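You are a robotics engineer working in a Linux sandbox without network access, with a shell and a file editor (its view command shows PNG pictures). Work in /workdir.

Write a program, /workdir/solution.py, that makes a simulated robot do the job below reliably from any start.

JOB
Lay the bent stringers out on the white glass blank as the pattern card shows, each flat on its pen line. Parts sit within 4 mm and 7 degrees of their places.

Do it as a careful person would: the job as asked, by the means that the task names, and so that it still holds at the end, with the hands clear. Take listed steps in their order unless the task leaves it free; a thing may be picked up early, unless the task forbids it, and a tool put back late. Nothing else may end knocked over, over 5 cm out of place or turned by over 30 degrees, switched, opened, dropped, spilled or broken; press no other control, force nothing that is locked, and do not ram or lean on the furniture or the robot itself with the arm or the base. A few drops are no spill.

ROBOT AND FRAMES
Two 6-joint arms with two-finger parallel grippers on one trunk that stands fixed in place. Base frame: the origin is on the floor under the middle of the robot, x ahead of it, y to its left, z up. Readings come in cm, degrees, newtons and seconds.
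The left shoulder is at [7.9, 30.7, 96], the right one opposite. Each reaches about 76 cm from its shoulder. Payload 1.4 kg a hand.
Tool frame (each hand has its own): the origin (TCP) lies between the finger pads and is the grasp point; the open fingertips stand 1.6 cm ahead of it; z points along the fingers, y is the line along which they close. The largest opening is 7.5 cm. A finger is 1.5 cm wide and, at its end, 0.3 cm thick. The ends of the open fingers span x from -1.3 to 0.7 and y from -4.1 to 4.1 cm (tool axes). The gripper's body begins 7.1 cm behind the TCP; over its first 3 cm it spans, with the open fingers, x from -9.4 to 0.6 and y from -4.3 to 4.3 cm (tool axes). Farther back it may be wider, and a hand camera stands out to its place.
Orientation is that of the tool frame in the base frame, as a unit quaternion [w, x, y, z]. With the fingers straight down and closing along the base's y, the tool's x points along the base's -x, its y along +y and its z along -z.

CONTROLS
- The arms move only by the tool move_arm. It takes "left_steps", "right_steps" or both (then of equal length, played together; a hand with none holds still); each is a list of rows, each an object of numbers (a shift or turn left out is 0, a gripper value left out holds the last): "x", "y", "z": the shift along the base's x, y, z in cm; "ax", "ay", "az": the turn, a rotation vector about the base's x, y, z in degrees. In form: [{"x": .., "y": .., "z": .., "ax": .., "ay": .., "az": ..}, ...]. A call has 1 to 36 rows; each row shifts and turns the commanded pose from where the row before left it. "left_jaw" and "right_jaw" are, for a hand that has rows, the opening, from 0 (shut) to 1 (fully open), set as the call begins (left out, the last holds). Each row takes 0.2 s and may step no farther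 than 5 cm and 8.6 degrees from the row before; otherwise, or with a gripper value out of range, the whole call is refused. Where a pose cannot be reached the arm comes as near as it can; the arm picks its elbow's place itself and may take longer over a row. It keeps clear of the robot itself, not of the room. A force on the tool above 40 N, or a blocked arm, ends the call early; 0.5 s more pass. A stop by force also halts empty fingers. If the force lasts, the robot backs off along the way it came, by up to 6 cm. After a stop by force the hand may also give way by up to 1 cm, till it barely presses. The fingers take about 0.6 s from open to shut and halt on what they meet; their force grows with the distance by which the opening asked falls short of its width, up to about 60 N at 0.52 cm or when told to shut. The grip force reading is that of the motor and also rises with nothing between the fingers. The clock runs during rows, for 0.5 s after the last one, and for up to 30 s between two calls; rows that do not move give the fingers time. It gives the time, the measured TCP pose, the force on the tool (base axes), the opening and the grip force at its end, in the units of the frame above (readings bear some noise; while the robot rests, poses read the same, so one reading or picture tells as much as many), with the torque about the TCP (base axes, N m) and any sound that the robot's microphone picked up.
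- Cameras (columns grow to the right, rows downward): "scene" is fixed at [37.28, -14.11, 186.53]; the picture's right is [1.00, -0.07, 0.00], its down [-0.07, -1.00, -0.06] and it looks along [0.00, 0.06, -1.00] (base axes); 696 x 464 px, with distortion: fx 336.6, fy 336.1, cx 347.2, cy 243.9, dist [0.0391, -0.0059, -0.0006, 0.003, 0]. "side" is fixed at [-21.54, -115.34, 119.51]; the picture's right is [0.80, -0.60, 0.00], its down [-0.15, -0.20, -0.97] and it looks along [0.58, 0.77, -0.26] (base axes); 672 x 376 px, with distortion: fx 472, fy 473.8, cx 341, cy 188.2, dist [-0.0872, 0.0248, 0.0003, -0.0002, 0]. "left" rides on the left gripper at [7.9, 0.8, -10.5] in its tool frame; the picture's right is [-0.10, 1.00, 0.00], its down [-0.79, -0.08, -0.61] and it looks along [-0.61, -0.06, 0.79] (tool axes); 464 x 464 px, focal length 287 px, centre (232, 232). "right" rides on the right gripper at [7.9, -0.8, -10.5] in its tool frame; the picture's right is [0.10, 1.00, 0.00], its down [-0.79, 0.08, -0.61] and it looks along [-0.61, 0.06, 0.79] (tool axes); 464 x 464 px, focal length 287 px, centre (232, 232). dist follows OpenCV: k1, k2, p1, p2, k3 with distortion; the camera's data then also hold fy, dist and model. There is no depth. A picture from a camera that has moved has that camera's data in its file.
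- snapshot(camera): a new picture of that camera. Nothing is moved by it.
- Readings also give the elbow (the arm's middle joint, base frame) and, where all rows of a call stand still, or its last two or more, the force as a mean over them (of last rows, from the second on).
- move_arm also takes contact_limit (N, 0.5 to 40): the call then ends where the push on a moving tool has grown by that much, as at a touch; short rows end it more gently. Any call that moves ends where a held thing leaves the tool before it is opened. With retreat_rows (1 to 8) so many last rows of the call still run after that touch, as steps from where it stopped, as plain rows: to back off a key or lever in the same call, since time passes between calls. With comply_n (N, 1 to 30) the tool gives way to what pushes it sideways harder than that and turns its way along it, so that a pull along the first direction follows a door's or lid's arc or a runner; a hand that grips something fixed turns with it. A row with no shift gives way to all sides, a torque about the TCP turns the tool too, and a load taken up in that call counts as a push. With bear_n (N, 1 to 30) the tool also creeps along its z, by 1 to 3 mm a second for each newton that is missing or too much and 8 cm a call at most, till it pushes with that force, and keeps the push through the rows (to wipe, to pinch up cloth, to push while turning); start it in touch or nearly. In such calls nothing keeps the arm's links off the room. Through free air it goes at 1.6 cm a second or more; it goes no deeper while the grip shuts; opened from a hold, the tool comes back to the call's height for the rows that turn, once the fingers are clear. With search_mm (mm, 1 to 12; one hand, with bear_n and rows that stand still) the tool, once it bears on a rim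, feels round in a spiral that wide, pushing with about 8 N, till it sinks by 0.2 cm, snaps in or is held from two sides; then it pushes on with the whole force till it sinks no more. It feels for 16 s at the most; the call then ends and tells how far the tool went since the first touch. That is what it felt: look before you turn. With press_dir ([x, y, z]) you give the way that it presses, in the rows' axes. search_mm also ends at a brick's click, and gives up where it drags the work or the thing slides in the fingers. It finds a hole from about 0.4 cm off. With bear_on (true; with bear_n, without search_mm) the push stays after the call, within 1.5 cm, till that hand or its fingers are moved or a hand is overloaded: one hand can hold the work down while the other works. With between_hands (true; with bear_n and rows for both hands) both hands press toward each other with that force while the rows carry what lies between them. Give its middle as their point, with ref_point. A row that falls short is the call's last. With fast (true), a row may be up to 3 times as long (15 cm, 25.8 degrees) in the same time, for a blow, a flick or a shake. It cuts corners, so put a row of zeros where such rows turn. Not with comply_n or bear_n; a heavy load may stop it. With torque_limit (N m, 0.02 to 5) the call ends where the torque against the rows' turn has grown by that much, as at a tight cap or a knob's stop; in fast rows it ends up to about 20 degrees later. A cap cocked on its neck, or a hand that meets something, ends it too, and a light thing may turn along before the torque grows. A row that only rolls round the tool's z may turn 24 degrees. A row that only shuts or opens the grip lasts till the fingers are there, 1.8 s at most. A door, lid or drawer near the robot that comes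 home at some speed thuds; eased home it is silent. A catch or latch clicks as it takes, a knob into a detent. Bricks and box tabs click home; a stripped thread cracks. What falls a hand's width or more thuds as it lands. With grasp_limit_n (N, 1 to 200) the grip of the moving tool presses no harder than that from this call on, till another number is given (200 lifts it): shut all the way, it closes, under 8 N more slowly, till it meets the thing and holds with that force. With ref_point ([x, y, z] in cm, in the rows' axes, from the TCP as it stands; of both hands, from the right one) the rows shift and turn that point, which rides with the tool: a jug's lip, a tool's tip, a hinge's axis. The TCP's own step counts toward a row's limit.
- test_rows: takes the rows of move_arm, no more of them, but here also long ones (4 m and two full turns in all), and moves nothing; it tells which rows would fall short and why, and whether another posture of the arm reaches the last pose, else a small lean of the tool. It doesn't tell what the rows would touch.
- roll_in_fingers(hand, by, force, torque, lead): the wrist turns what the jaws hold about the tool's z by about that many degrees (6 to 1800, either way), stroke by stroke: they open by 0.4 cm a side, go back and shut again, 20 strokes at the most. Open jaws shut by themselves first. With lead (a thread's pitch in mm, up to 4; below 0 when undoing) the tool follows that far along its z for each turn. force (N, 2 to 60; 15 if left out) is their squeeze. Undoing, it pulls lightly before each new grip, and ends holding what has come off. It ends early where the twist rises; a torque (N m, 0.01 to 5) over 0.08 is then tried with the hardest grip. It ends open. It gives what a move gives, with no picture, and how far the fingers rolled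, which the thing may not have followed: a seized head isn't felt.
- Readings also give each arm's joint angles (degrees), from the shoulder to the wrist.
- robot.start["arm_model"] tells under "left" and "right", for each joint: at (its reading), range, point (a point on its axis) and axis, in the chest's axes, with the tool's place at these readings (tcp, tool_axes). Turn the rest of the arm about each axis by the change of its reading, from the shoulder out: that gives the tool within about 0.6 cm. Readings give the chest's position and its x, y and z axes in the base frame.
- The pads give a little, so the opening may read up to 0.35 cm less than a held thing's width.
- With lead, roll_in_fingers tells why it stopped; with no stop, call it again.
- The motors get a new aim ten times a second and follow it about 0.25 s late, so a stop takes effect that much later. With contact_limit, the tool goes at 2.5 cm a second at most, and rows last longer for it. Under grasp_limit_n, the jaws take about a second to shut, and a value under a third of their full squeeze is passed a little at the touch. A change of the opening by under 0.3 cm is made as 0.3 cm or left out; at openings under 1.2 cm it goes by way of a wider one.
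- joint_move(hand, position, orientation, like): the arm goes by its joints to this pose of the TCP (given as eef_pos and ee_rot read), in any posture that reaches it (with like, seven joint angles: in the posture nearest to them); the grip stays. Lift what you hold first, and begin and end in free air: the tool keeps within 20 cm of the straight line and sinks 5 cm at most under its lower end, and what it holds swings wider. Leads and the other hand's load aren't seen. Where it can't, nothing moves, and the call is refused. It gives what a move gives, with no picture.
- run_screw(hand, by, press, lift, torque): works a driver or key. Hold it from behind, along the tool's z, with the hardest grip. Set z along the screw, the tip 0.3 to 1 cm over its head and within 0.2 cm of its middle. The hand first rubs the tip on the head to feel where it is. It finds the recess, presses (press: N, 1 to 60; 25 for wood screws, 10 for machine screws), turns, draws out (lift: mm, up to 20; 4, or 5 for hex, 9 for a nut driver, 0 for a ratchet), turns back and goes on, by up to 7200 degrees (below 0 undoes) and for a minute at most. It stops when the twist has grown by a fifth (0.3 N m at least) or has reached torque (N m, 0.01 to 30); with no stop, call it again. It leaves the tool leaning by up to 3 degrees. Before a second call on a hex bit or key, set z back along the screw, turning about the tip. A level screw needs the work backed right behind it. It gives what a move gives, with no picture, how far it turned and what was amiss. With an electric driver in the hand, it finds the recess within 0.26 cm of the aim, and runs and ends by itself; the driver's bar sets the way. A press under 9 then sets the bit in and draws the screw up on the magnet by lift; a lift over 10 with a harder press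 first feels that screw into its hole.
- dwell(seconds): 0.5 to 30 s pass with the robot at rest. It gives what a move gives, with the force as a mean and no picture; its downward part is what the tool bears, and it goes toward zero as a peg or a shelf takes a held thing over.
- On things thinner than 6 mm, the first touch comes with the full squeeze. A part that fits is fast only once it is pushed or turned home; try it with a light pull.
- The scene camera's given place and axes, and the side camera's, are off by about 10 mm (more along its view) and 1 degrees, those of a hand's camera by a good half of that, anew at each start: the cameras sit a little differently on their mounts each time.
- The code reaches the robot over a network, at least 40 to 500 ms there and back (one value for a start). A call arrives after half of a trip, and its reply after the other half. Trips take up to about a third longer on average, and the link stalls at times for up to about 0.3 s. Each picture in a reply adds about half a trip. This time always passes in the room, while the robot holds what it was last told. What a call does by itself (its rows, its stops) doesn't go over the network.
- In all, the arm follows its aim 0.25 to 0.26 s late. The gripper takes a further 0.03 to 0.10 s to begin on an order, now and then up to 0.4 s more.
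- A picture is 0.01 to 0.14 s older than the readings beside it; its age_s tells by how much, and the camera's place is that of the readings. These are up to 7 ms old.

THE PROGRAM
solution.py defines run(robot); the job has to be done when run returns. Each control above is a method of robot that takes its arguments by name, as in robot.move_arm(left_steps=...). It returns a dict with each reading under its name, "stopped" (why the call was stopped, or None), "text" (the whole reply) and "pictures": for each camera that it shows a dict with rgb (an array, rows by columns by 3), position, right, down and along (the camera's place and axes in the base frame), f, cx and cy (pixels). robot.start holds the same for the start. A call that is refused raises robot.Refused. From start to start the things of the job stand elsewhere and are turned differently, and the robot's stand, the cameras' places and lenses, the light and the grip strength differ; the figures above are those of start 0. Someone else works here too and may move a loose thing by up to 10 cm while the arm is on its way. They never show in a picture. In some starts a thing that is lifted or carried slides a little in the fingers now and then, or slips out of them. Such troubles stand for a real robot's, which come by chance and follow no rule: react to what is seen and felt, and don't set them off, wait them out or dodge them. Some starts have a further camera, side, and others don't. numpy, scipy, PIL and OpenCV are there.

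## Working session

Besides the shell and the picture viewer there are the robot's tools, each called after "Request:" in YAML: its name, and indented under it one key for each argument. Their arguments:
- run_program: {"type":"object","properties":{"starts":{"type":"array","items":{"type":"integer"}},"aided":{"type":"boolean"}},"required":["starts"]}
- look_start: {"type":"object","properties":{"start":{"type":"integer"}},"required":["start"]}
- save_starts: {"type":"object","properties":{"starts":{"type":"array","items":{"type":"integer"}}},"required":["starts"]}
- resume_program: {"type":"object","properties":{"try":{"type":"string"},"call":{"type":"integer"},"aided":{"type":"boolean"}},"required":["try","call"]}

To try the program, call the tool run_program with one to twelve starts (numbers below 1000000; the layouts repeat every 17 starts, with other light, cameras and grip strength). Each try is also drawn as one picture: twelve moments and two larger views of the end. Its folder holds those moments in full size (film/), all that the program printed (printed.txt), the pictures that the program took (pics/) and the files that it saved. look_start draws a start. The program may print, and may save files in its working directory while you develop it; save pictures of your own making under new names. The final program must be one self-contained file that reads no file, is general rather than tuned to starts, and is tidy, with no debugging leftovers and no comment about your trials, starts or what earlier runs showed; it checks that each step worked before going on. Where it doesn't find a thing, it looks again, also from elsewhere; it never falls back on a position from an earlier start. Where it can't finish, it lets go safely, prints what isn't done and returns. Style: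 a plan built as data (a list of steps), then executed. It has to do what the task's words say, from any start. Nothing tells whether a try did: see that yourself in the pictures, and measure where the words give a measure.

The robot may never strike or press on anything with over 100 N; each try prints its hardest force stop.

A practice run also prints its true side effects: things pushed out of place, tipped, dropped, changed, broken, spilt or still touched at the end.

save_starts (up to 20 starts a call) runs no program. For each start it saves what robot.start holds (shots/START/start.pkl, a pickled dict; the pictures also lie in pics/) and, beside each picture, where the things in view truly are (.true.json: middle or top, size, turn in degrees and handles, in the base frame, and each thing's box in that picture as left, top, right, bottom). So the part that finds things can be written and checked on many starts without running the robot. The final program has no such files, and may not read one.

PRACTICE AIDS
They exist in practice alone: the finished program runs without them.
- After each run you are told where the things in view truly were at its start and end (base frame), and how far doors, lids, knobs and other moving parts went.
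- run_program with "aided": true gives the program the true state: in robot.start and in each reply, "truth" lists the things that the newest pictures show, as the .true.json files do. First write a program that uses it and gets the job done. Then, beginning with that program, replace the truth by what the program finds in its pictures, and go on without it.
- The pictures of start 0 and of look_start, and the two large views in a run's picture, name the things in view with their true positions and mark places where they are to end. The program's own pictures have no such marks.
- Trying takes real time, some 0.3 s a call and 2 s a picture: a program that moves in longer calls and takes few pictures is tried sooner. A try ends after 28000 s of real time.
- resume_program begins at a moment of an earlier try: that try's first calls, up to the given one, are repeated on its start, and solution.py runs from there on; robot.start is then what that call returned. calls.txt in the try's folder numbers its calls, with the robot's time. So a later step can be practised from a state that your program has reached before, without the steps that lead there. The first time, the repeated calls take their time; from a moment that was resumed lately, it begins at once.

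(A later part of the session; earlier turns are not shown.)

```bash
cd /workdir/dev && ls -la . ../runs && cat build.sh && wc -l p*.py && cat p0_kin.py p1_model.py
```

```text
.:
total 804
drwxr-xr-x 2 agent agent   4096 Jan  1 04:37 .
drwxr-xr-x 7 agent agent   4096 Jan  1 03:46 ..
-rw-r--r-- 1 agent agent 279549 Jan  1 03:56 004_start10.pkl
-rw-r--r-- 1 agent agent 279546 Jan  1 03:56 004_start6.pkl
-rwxr-xr-x 1 agent agent    168 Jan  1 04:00 build.sh
-rw-r--r-- 1 agent agent   1088 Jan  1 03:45 common.py
-rw-r--r-- 1 agent agent   2180 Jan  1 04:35 devlib.py
-rw-r--r-- 1 agent agent   1044 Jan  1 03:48 kin0.py
-rw-r--r-- 1 agent agent  54424 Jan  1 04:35 lib.py
-rw-r--r-- 1 agent agent   4135 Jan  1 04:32 p0_kin.py
-rw-r--r-- 1 agent agent   2084 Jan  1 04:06 p1_model.py
-rw-r--r-- 1 agent agent   7081 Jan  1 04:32 p2_view.py
-rw-r--r-- 1 agent agent  19650 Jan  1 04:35 p3_world.py
-rw-r--r-- 1 agent agent  14482 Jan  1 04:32 p4_parts.py
-rw-r--r-- 1 agent agent   6992 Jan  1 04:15 p5_arm.py
-rw-r--r-- 1 agent agent   2906 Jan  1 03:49 probe1.py
-rw-r--r-- 1 agent agent   2542 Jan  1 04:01 probe2.py
-rw-r--r-- 1 agent agent   1692 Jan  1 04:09 probe3.py
-rw-r--r-- 1 agent agent   1280 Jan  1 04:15 probe4.py
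-rw-r--r-- 1 agent agent    809 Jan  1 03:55 t1.py
-rw-r--r-- 1 agent agent    787 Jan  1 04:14 t10.py
-rw-r--r-- 1 agent agent    411 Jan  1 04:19 t11.py
-rw-r--r-- 1 agent agent    575 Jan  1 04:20 t12.py
-rw-r--r-- 1 agent agent    770 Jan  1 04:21 t13.py
-rw-r--r-- 1 agent agent    730 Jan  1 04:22 t14.py
-rw-r--r-- 1 agent agent    582 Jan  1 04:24 t15.py
-rw-r--r-- 1 agent agent    677 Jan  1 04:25 t16.py
-rw-r--r-- 1 agent agent   1526 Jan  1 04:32 t17.py
-rw-r--r-- 1 agent agent   1223 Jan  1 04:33 t18.py
-rw-r--r-- 1 agent agent    712 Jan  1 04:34 t19.py
-rw-r--r-- 1 agent agent   4410 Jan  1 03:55 t2.py
-rw-r--r-- 1 agent agent    806 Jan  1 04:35 t20.py
-rw-r--r-- 1 agent agent    608 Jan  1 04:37 t21.py
-rw-r--r-- 1 agent agent   2194 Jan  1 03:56 t3.py
-rw-r--r-- 1 agent agent   1509 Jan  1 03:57 t4.py
-rw-r--r-- 1 agent agent    417 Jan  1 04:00 t5.py
-rw-r--r-- 1 agent agent   1485 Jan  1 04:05 t6.py
-rw-r--r-- 1 agent agent    911 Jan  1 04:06 t7.py
-rw-r--r-- 1 agent agent    462 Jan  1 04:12 t8.py
-rw-r--r-- 1 agent agent   1297 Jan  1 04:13 t9.py

../runs:
total 136
drwxr-xr-x 34 agent agent 4096 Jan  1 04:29 .
drwxr-xr-x  7 agent agent 4096 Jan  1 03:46 ..
drwxr-xr-x  3 agent agent 4096 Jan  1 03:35 002_start1
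drwxr-xr-x  4 agent agent 4096 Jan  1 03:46 003_start0
drwxr-xr-x  4 agent agent 4096 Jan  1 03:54 004_start10
drwxr-xr-x  4 agent agent 4096 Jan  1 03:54 004_start6
drwxr-xr-x  4 agent agent 4096 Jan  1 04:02 005_start0
drwxr-xr-x  4 agent agent 4096 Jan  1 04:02 005_start1
drwxr-xr-x  4 agent agent 4096 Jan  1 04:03 005_start10
drwxr-xr-x  4 agent agent 4096 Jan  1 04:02 005_start15
drwxr-xr-x  4 agent agent 4096 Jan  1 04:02 005_start2
drwxr-xr-x  4 agent agent 4096 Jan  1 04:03 005_start3
drwxr-xr-x  4 agent agent 4096 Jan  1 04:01 005_start8
drwxr-xr-x  4 agent agent 4096 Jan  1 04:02 005_start9
drwxr-xr-x  4 agent agent 4096 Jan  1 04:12 006_start13
drwxr-xr-x  4 agent agent 4096 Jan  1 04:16 007_start13
drwxr-xr-x  4 agent agent 4096 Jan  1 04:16 007_start8
drwxr-xr-x  4 agent agent 4096 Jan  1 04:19 008_start13
drwxr-xr-x  4 agent agent 4096 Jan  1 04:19 008_start8
drwxr-xr-x  4 agent agent 4096 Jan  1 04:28 009_start0
drwxr-xr-x  4 agent agent 4096 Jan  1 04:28 009_start1
drwxr-xr-x  4 agent agent 4096 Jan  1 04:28 009_start2
drwxr-xr-x  4 agent agent 4096 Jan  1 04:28 009_start3
drwxr-xr-x  4 agent agent 4096 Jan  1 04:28 009_start4
drwxr-xr-x  4 agent agent 4096 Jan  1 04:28 009_start5
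drwxr-xr-x  4 agent agent 4096 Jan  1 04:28 009_start6
drwxr-xr-x  4 agent agent 4096 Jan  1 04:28 009_start7
drwxr-xr-x  4 agent agent 4096 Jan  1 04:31 010_start10
drwxr-xr-x  4 agent agent 4096 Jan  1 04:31 010_start11
drwxr-xr-x  4 agent agent 4096 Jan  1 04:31 010_start12
drwxr-xr-x  4 agent agent 4096 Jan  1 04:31 010_start14
drwxr-xr-x  4 agent agent 4096 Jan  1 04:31 010_start15
drwxr-xr-x  4 agent agent 4096 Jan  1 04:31 010_start16
drwxr-xr-x  4 agent agent 4096 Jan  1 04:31 010_start9
#!/bin/bash
# build.sh [extra files]: library -> lib.py ; library + extra -> ../solution.py
cd /workdir/dev; cat p[0-9]_*.py > lib.py; cat lib.py "$@" > ../solution.py
  133 p0_kin.py
   53 p1_model.py
  137 p2_view.py
  401 p3_world.py
  291 p4_parts.py
  143 p5_arm.py
   50 probe1.py
   41 probe2.py
   35 probe3.py
   21 probe4.py
 1305 total
import itertools
import math
import numpy as np
import cv2
from scipy.spatial import cKDTree
from scipy.spatial.transform import Rotation

# ---------------------------------------------------------------- geometry


def rot(v):
    return cv2.Rodrigues(np.asarray(v, float))[0]


def rotvec(R):
    return Rotation.from_matrix(R).as_rotvec()


def rx(a):
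    c, s = math.cos(a), math.sin(a)
    return np.array([[1, 0, 0], [0, c, -s], [0, s, c]])


def ry(a):
    c, s = math.cos(a), math.sin(a)
    return np.array([[c, 0, s], [0, 1, 0], [-s, 0, c]])


def rz(a):
    c, s = math.cos(a), math.sin(a)
    return np.array([[c, -s, 0], [s, c, 0], [0, 0, 1]])


def pose(R=None, p=(0, 0, 0)):
    T = np.eye(4)
    if R is not None:
        T[:3, :3] = R
    T[:3, 3] = p
    return T


def inv(T):
    return pose(T[:3, :3].T, -T[:3, :3].T @ T[:3, 3])


def apply(T, P):
    return np.asarray(P, float) @ T[:3, :3].T + T[:3, 3]


def shifted(T, d):
    return pose(T[:3, :3], T[:3, 3] + np.asarray(d, float))


def twist(x):
    """The pose for a rotation vector and a shift."""
    return pose(rot(x[:3]), x[3:6])


def adjoint(T):
    """Carries a small turn and shift from the frame T to the world's origin."""
    R = T[:3, :3]
    return np.block([[R, np.zeros((3, 3))], [np.cross(T[:3, 3], R.T).T, R]])


def unit(v):
    return np.asarray(v, float) / (np.linalg.norm(v) + 1e-12)


def units(V):
    return V / (np.linalg.norm(V, axis=-1, keepdims=True) + 1e-12)


def wrap(a):
    return (a + np.pi) % (2 * np.pi) - np.pi


# -------------------------------------------------------------- kinematics

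DOWN = np.diag([-1.0, 1.0, -1.0])
SIDE = {"left": 1, "right": -1}
UPPER, FORE, FORE_UP, WRIST, HAND, CRANK = 26.4, 24.5, 6.0, 7.4, 16.63, 4.4
LIMITS = {hand: np.radians([yaw, (-88, 118), (-88, 85), (-178, -2), (-88, 88), (-118, 118)])
          for hand, yaw in (("left", (-173, 148)), ("right", (-148, 173)))}


def links(hand, a):
    """Points on the six joint axes, the axes, and the tool's pose."""
    p0 = np.array([6.0, 30.0 * SIDE[hand], 96.0])
    R0 = rz(a[0])
    p1 = p0 + 2.0 * R0[:, 0]
    p2 = p1 + UPPER * (R0 @ ry(a[1]))[:, 2]
    p3 = p2 + R0 @ ry(a[1] + a[2]) @ (FORE, 0, FORE_UP)
    R3 = R0 @ ry(a[1] + a[2] + a[3])
    p4 = p3 - WRIST * R3[:, 2]
    R5 = R3 @ rx(a[4]) @ rz(a[5])
    tool = pose(R5 @ DOWN, p4 + R5 @ (-CRANK, 0, -HAND))
    return (np.array([p0, p1, p2, p3, p4, p4]),
            np.array([R0[:, 2], R0[:, 1], R0[:, 1], R0[:, 1], R3[:, 0], R5[:, 2]]), tool)


def fk(hand, a):
    return links(hand, a)[2]


def ik(hand, T):
    """Joint angles for a tool pose, and how far (radians) they stay from the nearest limit."""
    R5 = T[:3, :3] @ DOWN
    w = T[:3, 3] + R5 @ (CRANK, 0, HAND) - (6.0, 30.0 * SIDE[hand], 96.0)
    yaw = math.atan2(w[1], w[0])
    M = rz(-yaw) @ R5
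    side = -math.asin(max(-1.0, min(1.0, M[1, 2])))
    pitch = math.atan2(M[0, 2], M[2, 2])
    roll = math.atan2(M[1, 0], M[1, 1])
    r = math.hypot(w[0], w[1]) - 2.0 + WRIST * math.sin(pitch)
    z = w[2] + WRIST * math.cos(pitch)
    fore = math.hypot(FORE, FORE_UP)
    beyond = math.hypot(r, z) - (UPPER + fore - 0.001)
    d = max(math.hypot(r, z) - max(beyond, 0), 3.0)
    shoulder = math.atan2(r, z) - math.acos((UPPER ** 2 + d * d - fore ** 2) / (2 * UPPER * d))
    slope = math.atan2(z - UPPER * math.cos(shoulder), r - UPPER * math.sin(shoulder))
    elbow = math.atan2(FORE_UP, FORE) - slope - shoulder
    a = np.array([yaw, shoulder, elbow, pitch - shoulder - elbow, side, roll])
    limits = LIMITS[hand]
    return a, min((a - limits[:, 0]).min(), (limits[:, 1] - a).min(), -0.08 * beyond)


def gravity_torques(points, axes, tool):
    """The torque (N m) that the arm's own weight puts on each joint."""
    places = np.array([(points[1] + points[2]) / 2, (points[2] + points[3]) / 2, (points[3] + points[4]) / 2,
                       apply(tool, (-CRANK, 0, -15)), apply(tool, (-3.5, 0, -9))])
    arms = places[None] - points[:, None]
    turning = arms[..., 0] * axes[:, 1:2] - arms[..., 1] * axes[:, 0:1]
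    return np.triu(turning * (1.47, 0.98, 0.47, 0.4, 0.7), -1).sum(1) * 0.0981


# ------------------------------------------------- the things of the job

TABLE = 74.0
ROD = 0.1
BLANK_HALF, BLANK_THICK = 11.2, 0.6
MAT_HALF, MAT_THICK = 13.0, 0.2
SLAB_HALF, SLAB_THICK, RIB_HEIGHT = (11.2, 10.8), 1.0, 0.7
RIBS = [[(x, 0, 0.3, 9.5) for x in (-8.5, -4.7, -0.9, 3.8, 8.6)],
        [(x, 0, 0.3, 9.5) for x in (-9.1, -6.6, -4.1)] + [(x, -4.75, 0.3, 5.25) for x in (0, 3.6)]
        + [(5.0, y, 4.0, 0.2) for y in (3.18, 3.98, 7.98, 8.78)]]
CARD_HALF, CARD_HEIGHT, CARD_LEAN = 21.0, 29.7, math.radians(15)


def flat(points, z=0.0):
    points = np.asarray(points, float)
    return np.c_[points, np.full(len(points), z)]


def rectangle(hx, hy, z=0.0, centre=(0, 0)):
    """Closed outline, anticlockwise."""
    return flat(np.array([[hx, hy], [-hx, hy], [-hx, -hy], [hx, -hy], [hx, hy]]) + centre, z)


def pen_lines():
    """The pattern of the card in the blank's frame: (kind, polyline)."""
    lines = []
    for quarter in range(4):
        turn = rz(quarter * np.pi / 2)
        for kind, c in (("black", 3.6), ("red", 6.0)):
            lines.append((kind, flat([[10.4, c], [c, c], [c, 10.4]]) @ turn.T))
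    for s in (1, -1):
        lines.append(("green", s * flat([[-1.4, 10.4], [-1.4, 5.8], [1.4, 5.8], [1.4, 10.4]])))
        lines.append(("orange", s * flat([[-2, -4], [-2, 2.2], [0.4, 2.2]])))
        lines.append(("blue", s * flat([[-10.4, 1], [-8.8, -1], [-7.2, 1], [-5.6, -1], [-4, 1]])))
    return lines


PATTERN = pen_lines()


def along_lines(lines, step, margin):
    """Evenly spaced points on polylines, with their directions and the number of their leg."""
    points, ways, legs = [], [], []
    for line in lines:
        for a, b in zip(line, line[1:]):
            length = np.linalg.norm(b - a)
            t = np.linspace(margin, length - margin, max(2, round((length - 2 * margin) / step) + 1))
            points.append(a + t[:, None] * unit(b - a))
            ways.append(np.tile(unit(b - a), (len(t), 1)))
            legs.append(np.full(len(t), len(legs)))
    return np.vstack(points), np.vstack(ways), np.concatenate(legs)
```

```bash
cd /workdir/dev && cat p2_view.py p3_world.py
```

```text
# ---------------------------------------------------------------- pictures


class View:
    """A picture with its camera; T is the camera's pose in the world."""

    def __init__(self, picture):
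        self.rgb = np.ascontiguousarray(picture["rgb"])
        axes = np.array([picture["right"], picture["down"], picture["along"]], float).T
        u, _, v = np.linalg.svd(axes)
        self.T = pose(u @ v, picture["position"])
        self.f = np.array([picture["f"], picture.get("fy", picture["f"])])
        self.centre = np.array([picture["cx"], picture["cy"]]) - 0.5
        self.dist = picture.get("dist")
        grey = self.rgb.astype(np.float32).mean(2)
        self.log = np.log(cv2.GaussianBlur(grey, (0, 0), 0.6) + 8)
        self.hidden = np.zeros(grey.shape, np.uint8)

    def project(self, P, T=None):
        T = self.T if T is None else T
        Q = (np.asarray(P) - T[:3, 3]) @ T[:3, :3]
        xy = Q[..., :2] / np.maximum(Q[..., 2:], 0.5)
        if self.dist is not None:
            k1, k2, p1, p2, k3 = self.dist
            x, y = np.clip(xy[..., 0], -1.6, 1.6), np.clip(xy[..., 1], -1.6, 1.6)
            r = x * x + y * y
            g = 1 + r * (k1 + r * (k2 + r * k3))
            xy = np.stack([x * g + 2 * p1 * x * y + p2 * (r + 2 * x * x),
                           y * g + p1 * (r + 2 * y * y) + 2 * p2 * x * y], -1)
        return xy * self.f + self.centre


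def sample(image, uv, outside=np.nan, nearest=False):
    """The image's values at pixel places of any shape (..., 2)."""
    places = uv.reshape(-1, 2).astype(np.float32)
    count = len(places)
    places = np.vstack([places, np.zeros((-count % 1024 + 1024, 2), np.float32)]).reshape(-1, 1024, 2)
    values = cv2.remap(image, places, None, cv2.INTER_NEAREST if nearest else cv2.INTER_LINEAR,
                       borderMode=cv2.BORDER_CONSTANT, borderValue=(float(outside),) * 4)
    return values.reshape((-1,) + image.shape[2:])[:count].reshape(uv.shape[:-1] + image.shape[2:])


def find_squares(views, middle=(42.0, -8.0), reach=72.0, count=8):
    """Bright squares of the blank's size on a dark ground: (score, x, y, turn), best first."""
    scale, half = 3, 11.1
    g = np.arange(-reach, reach, 1 / scale)
    grid = np.stack(np.meshgrid(g, g, indexing="ij"), -1)
    h, n = round(half * scale), round(2 * half * scale) - 4
    found = []
    for turn in np.radians(np.arange(-45, 45, 2.5)):
        P = grid @ rz(turn)[:2, :2].T + middle
        P = np.dstack([P, np.full(P.shape[:2], TABLE + 0.9)])
        steps = np.zeros((4,) + P.shape[:2], np.float32)
        for view in views:
            uv = view.project(P)
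            top = sample(view.log, uv)
            top[sample(view.hidden, uv, 1, True) > 0] = np.nan
            for k, (axis, s) in enumerate(((0, 1), (0, -1), (1, 1), (1, -1))):
                step = np.roll(top, 2 * s, axis) - np.roll(top, -2 * s, axis)
                steps[k] = np.fmax(steps[k], np.clip((step - 0.2) / 0.5, 0, 1))
        score = sum(np.roll(cv2.blur(steps[k], (n, 1) if axis == 0 else (1, n)), -s * h, axis)
                    for k, (axis, s) in enumerate(((0, 1), (0, -1), (1, 1), (1, -1)))) / 4
        score = cv2.blur(score, (3, 3))
        peaks = np.argwhere((score >= cv2.dilate(score, np.ones((21, 21), np.uint8))) & (score > 0.3))
        found += [(float(score[i, j]), P[i, j, 0], P[i, j, 1], turn) for i, j in peaks]
    best = []
    for square in sorted(found, reverse=True):
        if len(best) < count and all(math.dist(square[1:3], b[1:3]) > 17 for b in best):
            best.append(square)
    return best


def find_layout(views):
    """The left slab, the blank and the right slab as (x, y, turn), or None."""
    best = None
    for trio in itertools.combinations(sorted(find_squares(views), key=lambda s: -s[2]), 3):
        if all(19 < a[2] - b[2] < 46 and abs(a[1] - b[1]) < 20 for a, b in zip(trio, trio[1:])):
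            score = sum(s[0] for s in trio)
            if best is None or score > best[0]:
                best = score, [s[1:] for s in trio]
    return best[1] if best and best[0] > 1.6 else None


class Across:
    """Cuts through a picture, square to given 3D lines, in steps of half a pixel."""

    def __init__(self, view, P, ways, reach, T=None, spread=2):
        self.view = view
        self.uv = view.project(P, T)
        along = units(view.project(P + 0.05 * ways, T) - self.uv)
        self.normal = np.c_[-along[:, 1], along[:, 0]]
        self.offsets = np.arange(-2 * reach, 2 * reach + 1) / 2
        self.line = self.uv[:, None] + self.normal[:, None] * self.offsets[:, None]
        self.places = self.line[:, :, None] + along[:, None, None] * np.arange(-spread, spread + 1)[:, None]

    def sums(self, image, blind):
        """Running sums of the image and of its blind pixels along each cut."""
        values = sample(image, self.places, 0).mean(2)
        unseen = sample(blind, self.line, 1, True) > 0
        return [np.cumsum(np.pad(v, ((0, 0), (1, 0))), 1, dtype=np.float32) for v in (values, unseen)]

    def window(self, sums, first, last):
        """The mean from first to last (in steps, for each cut) round every place; nan where blind."""
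        k = np.arange(len(self.offsets))
        low, high = k + np.reshape(first, (-1, 1)), k + np.reshape(last, (-1, 1)) + 1
        outside = (low < 0) | (high > len(k))
        rows = np.arange(len(self.uv))[:, None]
        total, unseen = (s[rows, np.clip(high, 0, len(k))] - s[rows, np.clip(low, 0, len(k))] for s in sums)
        return np.where(outside | (unseen > 0), np.nan, total / (high - low))

    def band(self, sums, width):
        """How far a band of that width (pixels) stands out above both its sides, and above their mean."""
        h = np.clip(np.round(width - 0.5), 1, 24).astype(int)
        middle = self.window(sums, -h, h)
        left, right = self.window(sums, -h - 5, -h - 3), self.window(sums, h + 3, h + 5)
        return middle - np.maximum(left, right), middle - (left + right) / 2

    def peaks(self, response, allowed, reach):
        """For each cut the offset and height of the best peak within reach; height 0 where there is none."""
        r = np.nan_to_num(response, nan=np.inf)
        peak = np.zeros(r.shape, bool)
        peak[:, 1:-1] = (r[:, 1:-1] >= r[:, :-2]) & (r[:, 1:-1] > r[:, 2:]) & np.isfinite(r[:, 1:-1])
        near = np.abs(self.offsets) / np.reshape(reach, (-1, 1))
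        merit = np.where(peak & allowed & (near <= 1), response * (1 - 0.4 * near), 0)
        rows, j = np.arange(len(r)), np.clip(merit.argmax(1), 1, r.shape[1] - 2)
        a, b, c = (np.where(merit[rows, j] > 0, response[rows, j + d], 0) for d in (-1, 0, 1))
        return self.offsets[j] + 0.25 * (a - c) / np.minimum(a - 2 * b + c, -1e-9), b


def pixel_jacobian(view, T, P, normal):
    """How far points move along their picture normals for a small turn and shift about the world's origin."""
    Q = (P - T[:3, 3]) @ T[:3, :3]
    n = normal * view.f / Q[:, 2:]
    g = np.c_[n, -(n * Q[:, :2]).sum(1) / Q[:, 2]] @ T[:3, :3].T
    return np.c_[np.cross(P, g), g]


# ------------------------------------ where the cameras and large things are

JAW = 7.5
TIP = 1.6
PLANAR = [2, 3, 4]


def finger_outline(side, opening):
    """Convex pieces of one finger in the tool frame."""
    levels = [(1.55, -0.55, 0.55, 0.27), (-0.7, -2.1, 0.8, 0.5), (-3.0, -3.8, 1.0, 1.1), (-6.6, -6.4, 1.4, 2.0)]
    rings = [[(x, side * (opening / 2 + y), z) for x in (back, front) for y in (0, thick)]
             for z, back, front, thick in levels]
    return [np.array(a + b) for a, b in zip(rings, rings[1:])]


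def fill_hull(mask, uv):
    hull = cv2.convexHull(np.round(np.clip(uv, -2000, 2000) * 8).astype(np.int32))
    cv2.fillConvexPoly(mask, hull, 1, shift=3)


class Thing:
    """A large thing with straight edges that the cameras find their bearings by."""

    def __init__(self, T, free, spread, outline, contrast):
        self.base, self.free, self.spread, self.rim = T, free, np.array(spread, float), outline
        self.outline, self.contrast = along_lines([outline], 0.8, 0.6)[:2], contrast
        self.pen, self.ribs, self.index, self.facing = None, [], None, np.array([0, 0, 1.0])

    def marks(self, eye):
        """What shows from an eye in the thing's frame: (points, ways, band's span or None, contrast, weight)."""
        marks = [(*self.outline, None, self.contrast, 0.5 if self.ribs else 0.2)]
        if self.pen is not None:
            marks.append((*self.pen, np.zeros(3), 0.03, 1.0))
        if self.ribs:
            P, ways, _ = along_lines([rectangle(hx, hy, RIB_HEIGHT / 2, (x, y)) for x, y, hx, hy in self.ribs], 0.9, 0.25)
            facing = ((eye - P) * np.cross(ways, (0, 0, 1))).sum(1) > 1.0
            marks.append((P[facing], ways[facing], np.array([0, 0, RIB_HEIGHT]), 0.12, 0.7))
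        return marks


class World:
    """A Kalman filter over both arms' joint errors, their cameras' mounts and the large things' poses."""

    ARM_SPREAD = np.r_[[0.025] * 6, 0, 0.001, 0.002, 0.008, 0.01, 0, [0.012] * 3, 0.5, 0.5, 1.0] + 1e-6
    PLAY = np.radians([0.12, 0.12, 0.15, 0.2, 0.25, 0.25])

    def __init__(self, mounts):
        self.nominal = mounts
        self.things = {}
        self.arm = {"left": 1 + np.arange(18), "right": 19 + np.arange(18)}
        self.tips = {}
        self.spread = np.r_[0.4, self.ARM_SPREAD, self.ARM_SPREAD]
        self.x, self.P = np.zeros(37), np.diag(self.spread ** 2)

    def put(self, name, thing):
        """Adds a thing, or forgets all that was known of its pose."""
        if name in self.things:
            thing.index = self.things[name].index
        else:
            thing.index = len(self.x) + np.arange(len(thing.free))
            self.x, self.P, self.spread = (np.pad(a, (0, len(thing.free))) for a in (self.x, self.P, self.spread))
        self.x[thing.index], self.P[thing.index], self.P[:, thing.index] = 0, 0, 0
        self.P[thing.index, thing.index], self.spread[thing.index] = thing.spread ** 2, thing.spread
        self.things[name] = thing

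    def pose(self, name, x=None):
        thing, change = self.things[name], np.zeros(6)
        change[thing.free] = (self.x if x is None else x)[thing.index]
        return thing.base @ twist(change)

    def middle(self):
        return (self.pose("left")[:2, 3] + self.pose("right")[:2, 3]) / 2

    def card(self):
        """The card's pose; until it has been seen, the nearest that it could have."""
        if "card" in self.things:
            return self.pose("card")
        return planar(*(self.middle() + (14, 0) if self.things else (48, -8)), 0, TABLE)

    def mount(self, hand, x=None):
        return self.nominal[hand] @ twist((self.x if x is None else x)[self.arm[hand][12:]])

    def tool(self, hand, a, x=None):
        """The true pose of the tool at the joint readings a."""
        x = self.x if x is None else x
        e = x[self.arm[hand]]
        return shifted(fk(hand, a + e[:6] + e[6:12] * gravity_torques(*links(hand, a))), (0, 0, x[0]))

    def reading_for(self, hand, T):
        """The pose that the arm reads when its tool is truly at T."""
        e = self.x[self.arm[hand]]
        a = ik(hand, shifted(T, (0, 0, -self.x[0])))[0]
        return fk(hand, a - e[:6] - e[6:12] * gravity_torques(*links(hand, a - e[:6])))

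    def camera_model(self, view, x):
        """The camera's pose by the joints, its change with the state, and the spread that play adds."""
        points, axes, tool = links(view.hand, view.joints)
        T = self.tool(view.hand, view.joints, x) @ self.mount(view.hand, x)
        joints = np.vstack([axes.T, np.cross(points, axes).T])
        A = np.zeros((6, len(x)))
        A[5, 0] = 1
        A[:, self.arm[view.hand]] = np.hstack([joints, joints * gravity_torques(points, axes, tool), adjoint(T)])
        play = np.hstack([joints * self.PLAY * view.slack, adjoint(T) * np.r_[[0.0005] * 3, [0.03] * 3]])
        back = np.linalg.inv(adjoint(T))
        return T, A, back @ play @ play.T @ back.T

    def hide_fingers(self, view, margin):
        mask = np.zeros(view.log.shape, np.uint8)
        mount = self.mount(view.hand)
        for side in (1, -1):
            for piece in finger_outline(side, view.opening):
                fill_hull(mask, view.project(piece, mount))
        body = [(x, y, z) for x in (-9, 1.4) for y in (-1, 1) for z in (-5.7, -9.0)]
        fill_hull(mask, view.project(np.array(body) * (1, 2.6 + view.opening / 2, 1), mount))
        view.hidden = cv2.dilate(mask, cv2.getStructuringElement(cv2.MORPH_ELLIPSE, (2 * margin + 1,) * 2))

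    def covered(self, name, P, eye):
        """Whether the blank or a slab lies between the eye and points of a lower thing."""
        hidden = np.zeros(len(P), bool)
        for other in self.things:
            if other != name and other not in ("mat", "card"):
                T = inv(self.pose(other))
                Q, E = apply(T, P), apply(T, eye)
                through = Q + (E - Q) * (-Q[:, 2:] / (E[2] - Q[:, 2:]))
                hidden |= (Q[:, 2] < -0.2) & (np.minimum(abs(through[:, :2]).max(1), abs(Q[:, :2]).max(1)) < 11.7)
        return hidden

    def edges(self, view, name, T, thing_pose, reach_of):
        """Looks for a thing's marks near where they should show; also counts those that should."""
        found, due = [], 0
        for local, ways, span, contrast, weight in self.things[name].marks(apply(inv(thing_pose), T[:3, 3])):
            P, ways = apply(thing_pose, local), ways @ thing_pose[:3, :3].T
            far = np.linalg.norm(P - T[:3, 3], axis=1)
            show = (sample(view.hidden, view.project(P, T), 1, True) == 0) & ((P - T[:3, 3]) @ T[:3, 2] > 3) & (far < 55)
            if name in ("mat", "card"):
                show &= ~self.covered(name, P, T[:3, 3])
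            if not show.any():
                continue
            local, P, ways = local[show], P[show], ways[show]
            normal = Across(view, P, ways, 0, T).normal
            reach = reach_of(pixel_jacobian(view, T, P, normal))
            if span is None:
                depth = np.clip(reach / 2, 3, 20).astype(int)
                cut = Across(view, P, ways, int(reach.max() + depth.max() / 2) + 2, T)
                sums = cut.sums(view.log, view.hidden)
                response = cut.window(sums, -3, -1) - cut.window(sums, 1, 3)
                allowed = (response > contrast) & (cut.window(sums, -depth, -1) - cut.window(sums, 1, depth) > contrast)
                weight = weight * np.minimum(1, 5 / depth)
            else:
                width = abs(((view.project(P + span / 2, T) - view.project(P - span / 2, T)) * normal).sum(1))
                cut = Across(view, P, ways, int(min(reach.max(), 12) + width.max() / 2) + 5, T)
                least, response = cut.band(cut.sums(-view.log, view.hidden), width)
                allowed = (least > contrast) & (reach < 12)[:, None]
                weight = weight * np.minimum(1, 3 / (width + 0.1))
            offset, height = cut.peaks(response, allowed, reach)
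            ok = height > 0
            due += len(P)
            found.append(np.c_[local, cut.uv + cut.normal * offset[:, None], cut.normal, weight, reach][ok])
        return (np.vstack(found) if found else np.zeros((0, 9))), due

    def equations(self, view, x, own, seen, narrowing, scale=0.6):
        """The normal equations of one view over the state and the view's own small error."""
        n = len(x)
        T, A, play = self.camera_model(view, x)
        T = T @ twist(own)
        H, g, fit = np.zeros((n + 6, n + 6)), np.zeros(n + 6), {}
        H[n:, n:] = np.linalg.inv(play)
        g[n:] = H[n:, n:] @ own
        for name, (E, due) in seen.items():
            P = apply(self.pose(name, x), E[:, :3])
            r = ((view.project(P, T) - E[:, 3:5]) * E[:, 5:7]).sum(1)
            w = E[:, 7] ** 2 / (1 + (r / np.maximum(E[:, 8] / narrowing, scale)) ** 2) ** 2
            J, G = pixel_jacobian(view, T, P, E[:, 5:7]), self.relative(name, x, T, A)
            H += G.T @ (J.T @ (J * w[:, None])) @ G
            g += G.T @ (J.T @ (w * r))
            fit[name] = int((abs(r) < 1.2).sum()), due
        return H, g, fit

    def relative(self, name, x, T, A):
        """How a thing moves against the camera when the state and the view's own error change."""
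        G = -np.hstack([A, adjoint(T)])
        G[:, self.things[name].index] += adjoint(self.pose(name, x))[:, self.things[name].free]
        return G

    def locate(self, view, learn=True):
        """Sets the view's true pose from the edges in it; gives each thing's (edges that fit, edges due)."""
        n = len(self.x)
        x, own = self.x.copy(), np.zeros(6)
        prior = np.pad(np.linalg.inv(self.P), (0, 6))
        self.hide_fingers(view, 3 if view.hand in self.tips else 22)
        spread = np.linalg.inv(prior + self.equations(view, x, own, {}, 1)[0])
        for _ in range(8):
            T, A, _ = self.camera_model(view, x)
            T, seen = T @ twist(own), {}
            for name in self.things:
                G = self.relative(name, x, T, A)
                C = G @ spread @ G.T
                seen[name] = self.edges(view, name, T, self.pose(name, x),
                                        lambda J: np.clip(2.5 * np.sqrt(((J @ C) * J).sum(1)), 2.5, 60))
            for narrowing in (2, 4, 6):
                H, g, fit = self.equations(view, x, own, seen, narrowing)
                step = np.linalg.solve(H + prior, -g - prior[:, :n] @ (x - self.x))
                x, own = x + step[:n], own + step[n:]
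            settled = np.linalg.inv(H + prior)
            if all(len(E) == 0 or np.percentile(E[:, 8], 75) < 3 for E, _ in seen.values()):
                break
            spread = 0.2 * spread + settled
        view.T, view.seen, view.own = self.camera_model(view, x)[0] @ twist(own), seen, own
        if learn:
            self.x, self.P = x, settled[:n, :n]
        return fit

    def adjust(self, views, scales=(0.6, 0.6, 0.6)):
        """Solves for the whole state anew from the views' edges and the fingertips, heeding misfits up to the scales."""
        n = len(self.x)
        for scale in scales:
            H = np.diag(self.spread ** -2.0)
            g = H @ self.x
            for hand, (view, uv) in self.tips.items():
                T, P = self.mount(hand), np.repeat(apex_points(view.opening), 2, 0)
                normals = np.tile(np.eye(2), (2, 1))
                J = np.zeros((4, n))
                J[:, self.arm[hand][12:]] = -pixel_jacobian(view, T, P, normals) @ adjoint(T) / 0.15
                H += J.T @ J
                g += J.T @ (view.project(P[::2], T) - uv).ravel() / 0.15
            parts = []
            for view in views:
                Hv, gv, _ = self.equations(view, self.x, view.own, view.seen, 6, scale)
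                K = np.linalg.solve(Hv[n:, n:], np.c_[Hv[n:, :n], gv[n:]])
                H += Hv[:n, :n] - Hv[:n, n:] @ K[:, :n]
                g += gv[:n] - Hv[:n, n:] @ K[:, n]
                parts.append(K)
            step = np.linalg.solve(H, -g)
            self.x, self.P = self.x + step, np.linalg.inv(H)
            for view, K in zip(views, parts):
                view.own = view.own - K[:, n] - K[:, :n] @ step
        for view in views:
            view.T = self.camera_model(view, self.x)[0] @ twist(view.own)

    def measure_tips(self, views):
        """Finds both fingertips in one hand's views with open jaws, against the brightest ground there is."""
        tips = []
        for u, v in views[0].project(apex_points(views[0].opening), self.mount(views[0].hand)).astype(int):
            crops = [view.rgb[v - 30:v + 30, u - 30:u + 30].astype(np.float32).mean(2) for view in views]
            crops.sort(key=lambda crop: -np.percentile(crop[:35], 30))
            tip = finger_apex(np.median(crops[:3], 0))
            if tip is None:
                return False
            tips.append(tip + (u - 30, v - 30))
        if not 110 < np.linalg.norm(tips[0] - tips[1]) < 205:
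            return False
        self.tips[views[0].hand] = views[0], np.array(tips)
        return True

    def search(self, name, views, guesses):
        """Of several poses for a thing, the one whose outline shows best, and how well (0 to 1)."""
        local, ways = self.things[name].outline
        local, out = local[::2], np.cross(ways[::2], self.things[name].facing)
        P = np.array([apply(T, local) for T in guesses])
        out = np.array([out @ T[:3, :3].T for T in guesses])
        total, count = np.zeros(P.shape[:2]), np.zeros(P.shape[:2])
        for view in views:
            inner, outer = view.project(P - 0.6 * out), view.project(P + 0.6 * out)
            step = sample(view.log, inner) - sample(view.log, outer)
            step[(sample(view.hidden, inner, 1, True) > 0) | (sample(view.hidden, outer, 1, True) > 0)] = np.nan
            step[self.covered(name, P.reshape(-1, 3), view.T[:3, 3]).reshape(step.shape)] = np.nan
            total += np.nan_to_num(np.clip(step / self.things[name].contrast / 2, -0.3, 1))
            count += np.isfinite(step)
        scores = (total / (count + 0.5)).mean(1)
        return guesses[scores.argmax()], scores.max()


def apex_points(opening):
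    """The front corners of the fingertips, as the camera sees them."""
    return np.array([[0.55, s * (opening / 2 + 0.13), 1.55] for s in (1, -1)])


def finger_apex(grey):
    """The top of the dark finger that stands up into a small picture."""
    ground, dark = np.median(grey[:12]), np.percentile(grey, 3)
    if ground < 2.2 * dark + 15:
        return None
    solid = cv2.morphologyEx((grey < (ground + dark) / 2).astype(np.uint8), cv2.MORPH_OPEN, np.ones((4, 4), np.uint8))
    count, labels = cv2.connectedComponents(solid)
    if count < 2 or not labels[-1].any():
        return None
    rows, columns = np.nonzero(labels == np.bincount(labels[-1][labels[-1] > 0]).argmax())
    v, u = rows.min(), round(columns[rows == rows.min()].mean())
    if v < 6 or v > len(grey) - 8 or not 8 < u < grey.shape[1] - 9:
        return None
    patch = grey[v - 5:v + 5, u - 7:u + 8]
    ground = np.median(patch[:2])
    cover = np.clip((ground - patch) / (ground - dark) * 1.2 - 0.1, 0, 1)
    widths = np.maximum.accumulate(cover.sum(1))
    top = np.interp(2.0, widths + 1e-6 * np.arange(10), np.arange(10))
    weights = cover * np.clip(1.5 - abs(np.arange(10) - top - 1.0), 0, 1)[:, None]
    return np.array([u - 7 + weights.sum(0) @ np.arange(15) / weights.sum(), v - 5 + top])


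def blank_at(T, spread=1.0, pen=True):
    thing = Thing(T, list(range(6)), [0.012, 0.012, 0.04 * spread, 2 * spread, 2 * spread, 0.15],
                  rectangle(BLANK_HALF, BLANK_HALF), 0.3)
    thing.pen = along_lines([line for _, line in PATTERN], 0.5, 0.35)[:2] if pen else None
    return thing


def slab_at(T, ribs=(), spread=1.0):
    thing = Thing(T, PLANAR, [0.04 * spread, 2 * spread, 2 * spread], rectangle(*SLAB_HALF), 0.3)
    thing.ribs = list(ribs)
    return thing


def mat_at(T):
    return Thing(T, PLANAR, [0.02, 0.4, 0.4], rectangle(MAT_HALF, MAT_HALF), 0.1)


def card_at(T):
    """The card's frame lies in the middle of its foot, with x away from the robot."""
    rim = np.array([[0, CARD_HALF, 9], [0, CARD_HALF, 0.1], [0, -CARD_HALF, 0.1], [0, -CARD_HALF, 9]])
    thing = Thing(T, PLANAR, [0.02, 0.5, 0.5], rim @ ry(CARD_LEAN).T, 0.3)
    thing.facing = -ry(CARD_LEAN)[:, 0]
    return thing


def hand_view(picture, hand, opening, mount):
    view = View(picture)
    view.hand, view.opening, view.slack = hand, opening, 1.0
    view.joints = ik(hand, view.T @ inv(mount))[0]
    return view


def read_pose(reply, hand):
    q = reply[hand + "_ee_rot"]
    return pose(Rotation.from_quat([*q[1:], q[0]]).as_matrix(), reply[hand + "_eef_pos"])


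def planar(x, y, turn, z):
    return pose(rz(turn), (x, y, z))


def best_marks(world, name, views, options):
    """Of several things that may lie there, the one whose marks the views bear out best."""
    def merit(thing):
        world.things[name] = thing
        counts = [world.edges(view, name, view.T, thing.base, lambda J: np.full(len(J), 2.5)) for view in views]
        return sum(len(E) - 0.3 * due for E, due in counts)

    before = world.things[name]
    best = max(options, key=merit)
    world.things[name] = before
    return best


def refine_search(world, name, views, centre, reach, z, turns):
    """Searches for a thing round centre (x, y), first coarsely and then finely."""
    turn, score = 0.0, 0.0
    for step in (1.0, 0.25):
        guesses = [planar(centre[0] + dx, centre[1] + dy, turn + t, z) for t in turns
                   for dx in np.arange(-reach[0], reach[0] + 0.01, step)
                   for dy in np.arange(-reach[1], reach[1] + 0.01, step)]
        T, score = world.search(name, views, guesses)
        centre, turn, reach, turns = T[:2, 3], math.atan2(T[1, 0], T[0, 0]), (1, 1), np.radians([-1.5, -0.7, 0, 0.7, 1.5])
    return T, score


def build_world(world, views):
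    """Turns the rough outlines into the full model: pen lines, ribs, mat and card, and both arms' errors."""
    for view in views:
        world.locate(view, learn=False)
        view.own = np.zeros(6)
    world.adjust(views, (60, 30, 15, 8, 4, 2, 1))
    for hand in SIDE:
        world.measure_tips([view for view in views if view.hand == hand and view.opening > 7])
    for view in views:
        world.locate(view, learn=False)
    world.adjust(views)
    options = {"blank": [blank_at(world.pose("blank") @ pose(rz(q * np.pi / 2)), 0.15) for q in range(2)]}
    for name in SIDE:
        options[name] = [slab_at(world.pose(name) @ pose(rz(q * np.pi / 2)), ribs, 0.15)
                         for ribs in RIBS for q in range(4)]
    for name, things in options.items():
        near = sorted(views, key=lambda view: -len(view.seen[name][0]))[:4]
        thing = best_marks(world, name, near, things)
        if name == "blank":
            thing.base = planar(*thing.base[:2, 3], math.atan2(thing.base[1, 0], thing.base[0, 0]), TABLE + 0.85)
        world.put(name, thing)
    middle = world.middle()
    for name, make, centre, reach, z in (("mat", mat_at, middle, (8, 8), TABLE + MAT_THICK),
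                                         ("card", card_at, middle + (17, 0), (7, 16), TABLE)):
        world.put(name, make(planar(*centre, 0, z)))
        T, score = refine_search(world, name, views, centre, reach, z, np.radians([-5, -2.5, 0, 2.5, 5]))
        if score > 0.12:
            world.put(name, make(T))
        else:
            del world.things[name]
    for learn in (True, False):
        for view in views:
            world.locate(view, learn)
        world.adjust(views)
```

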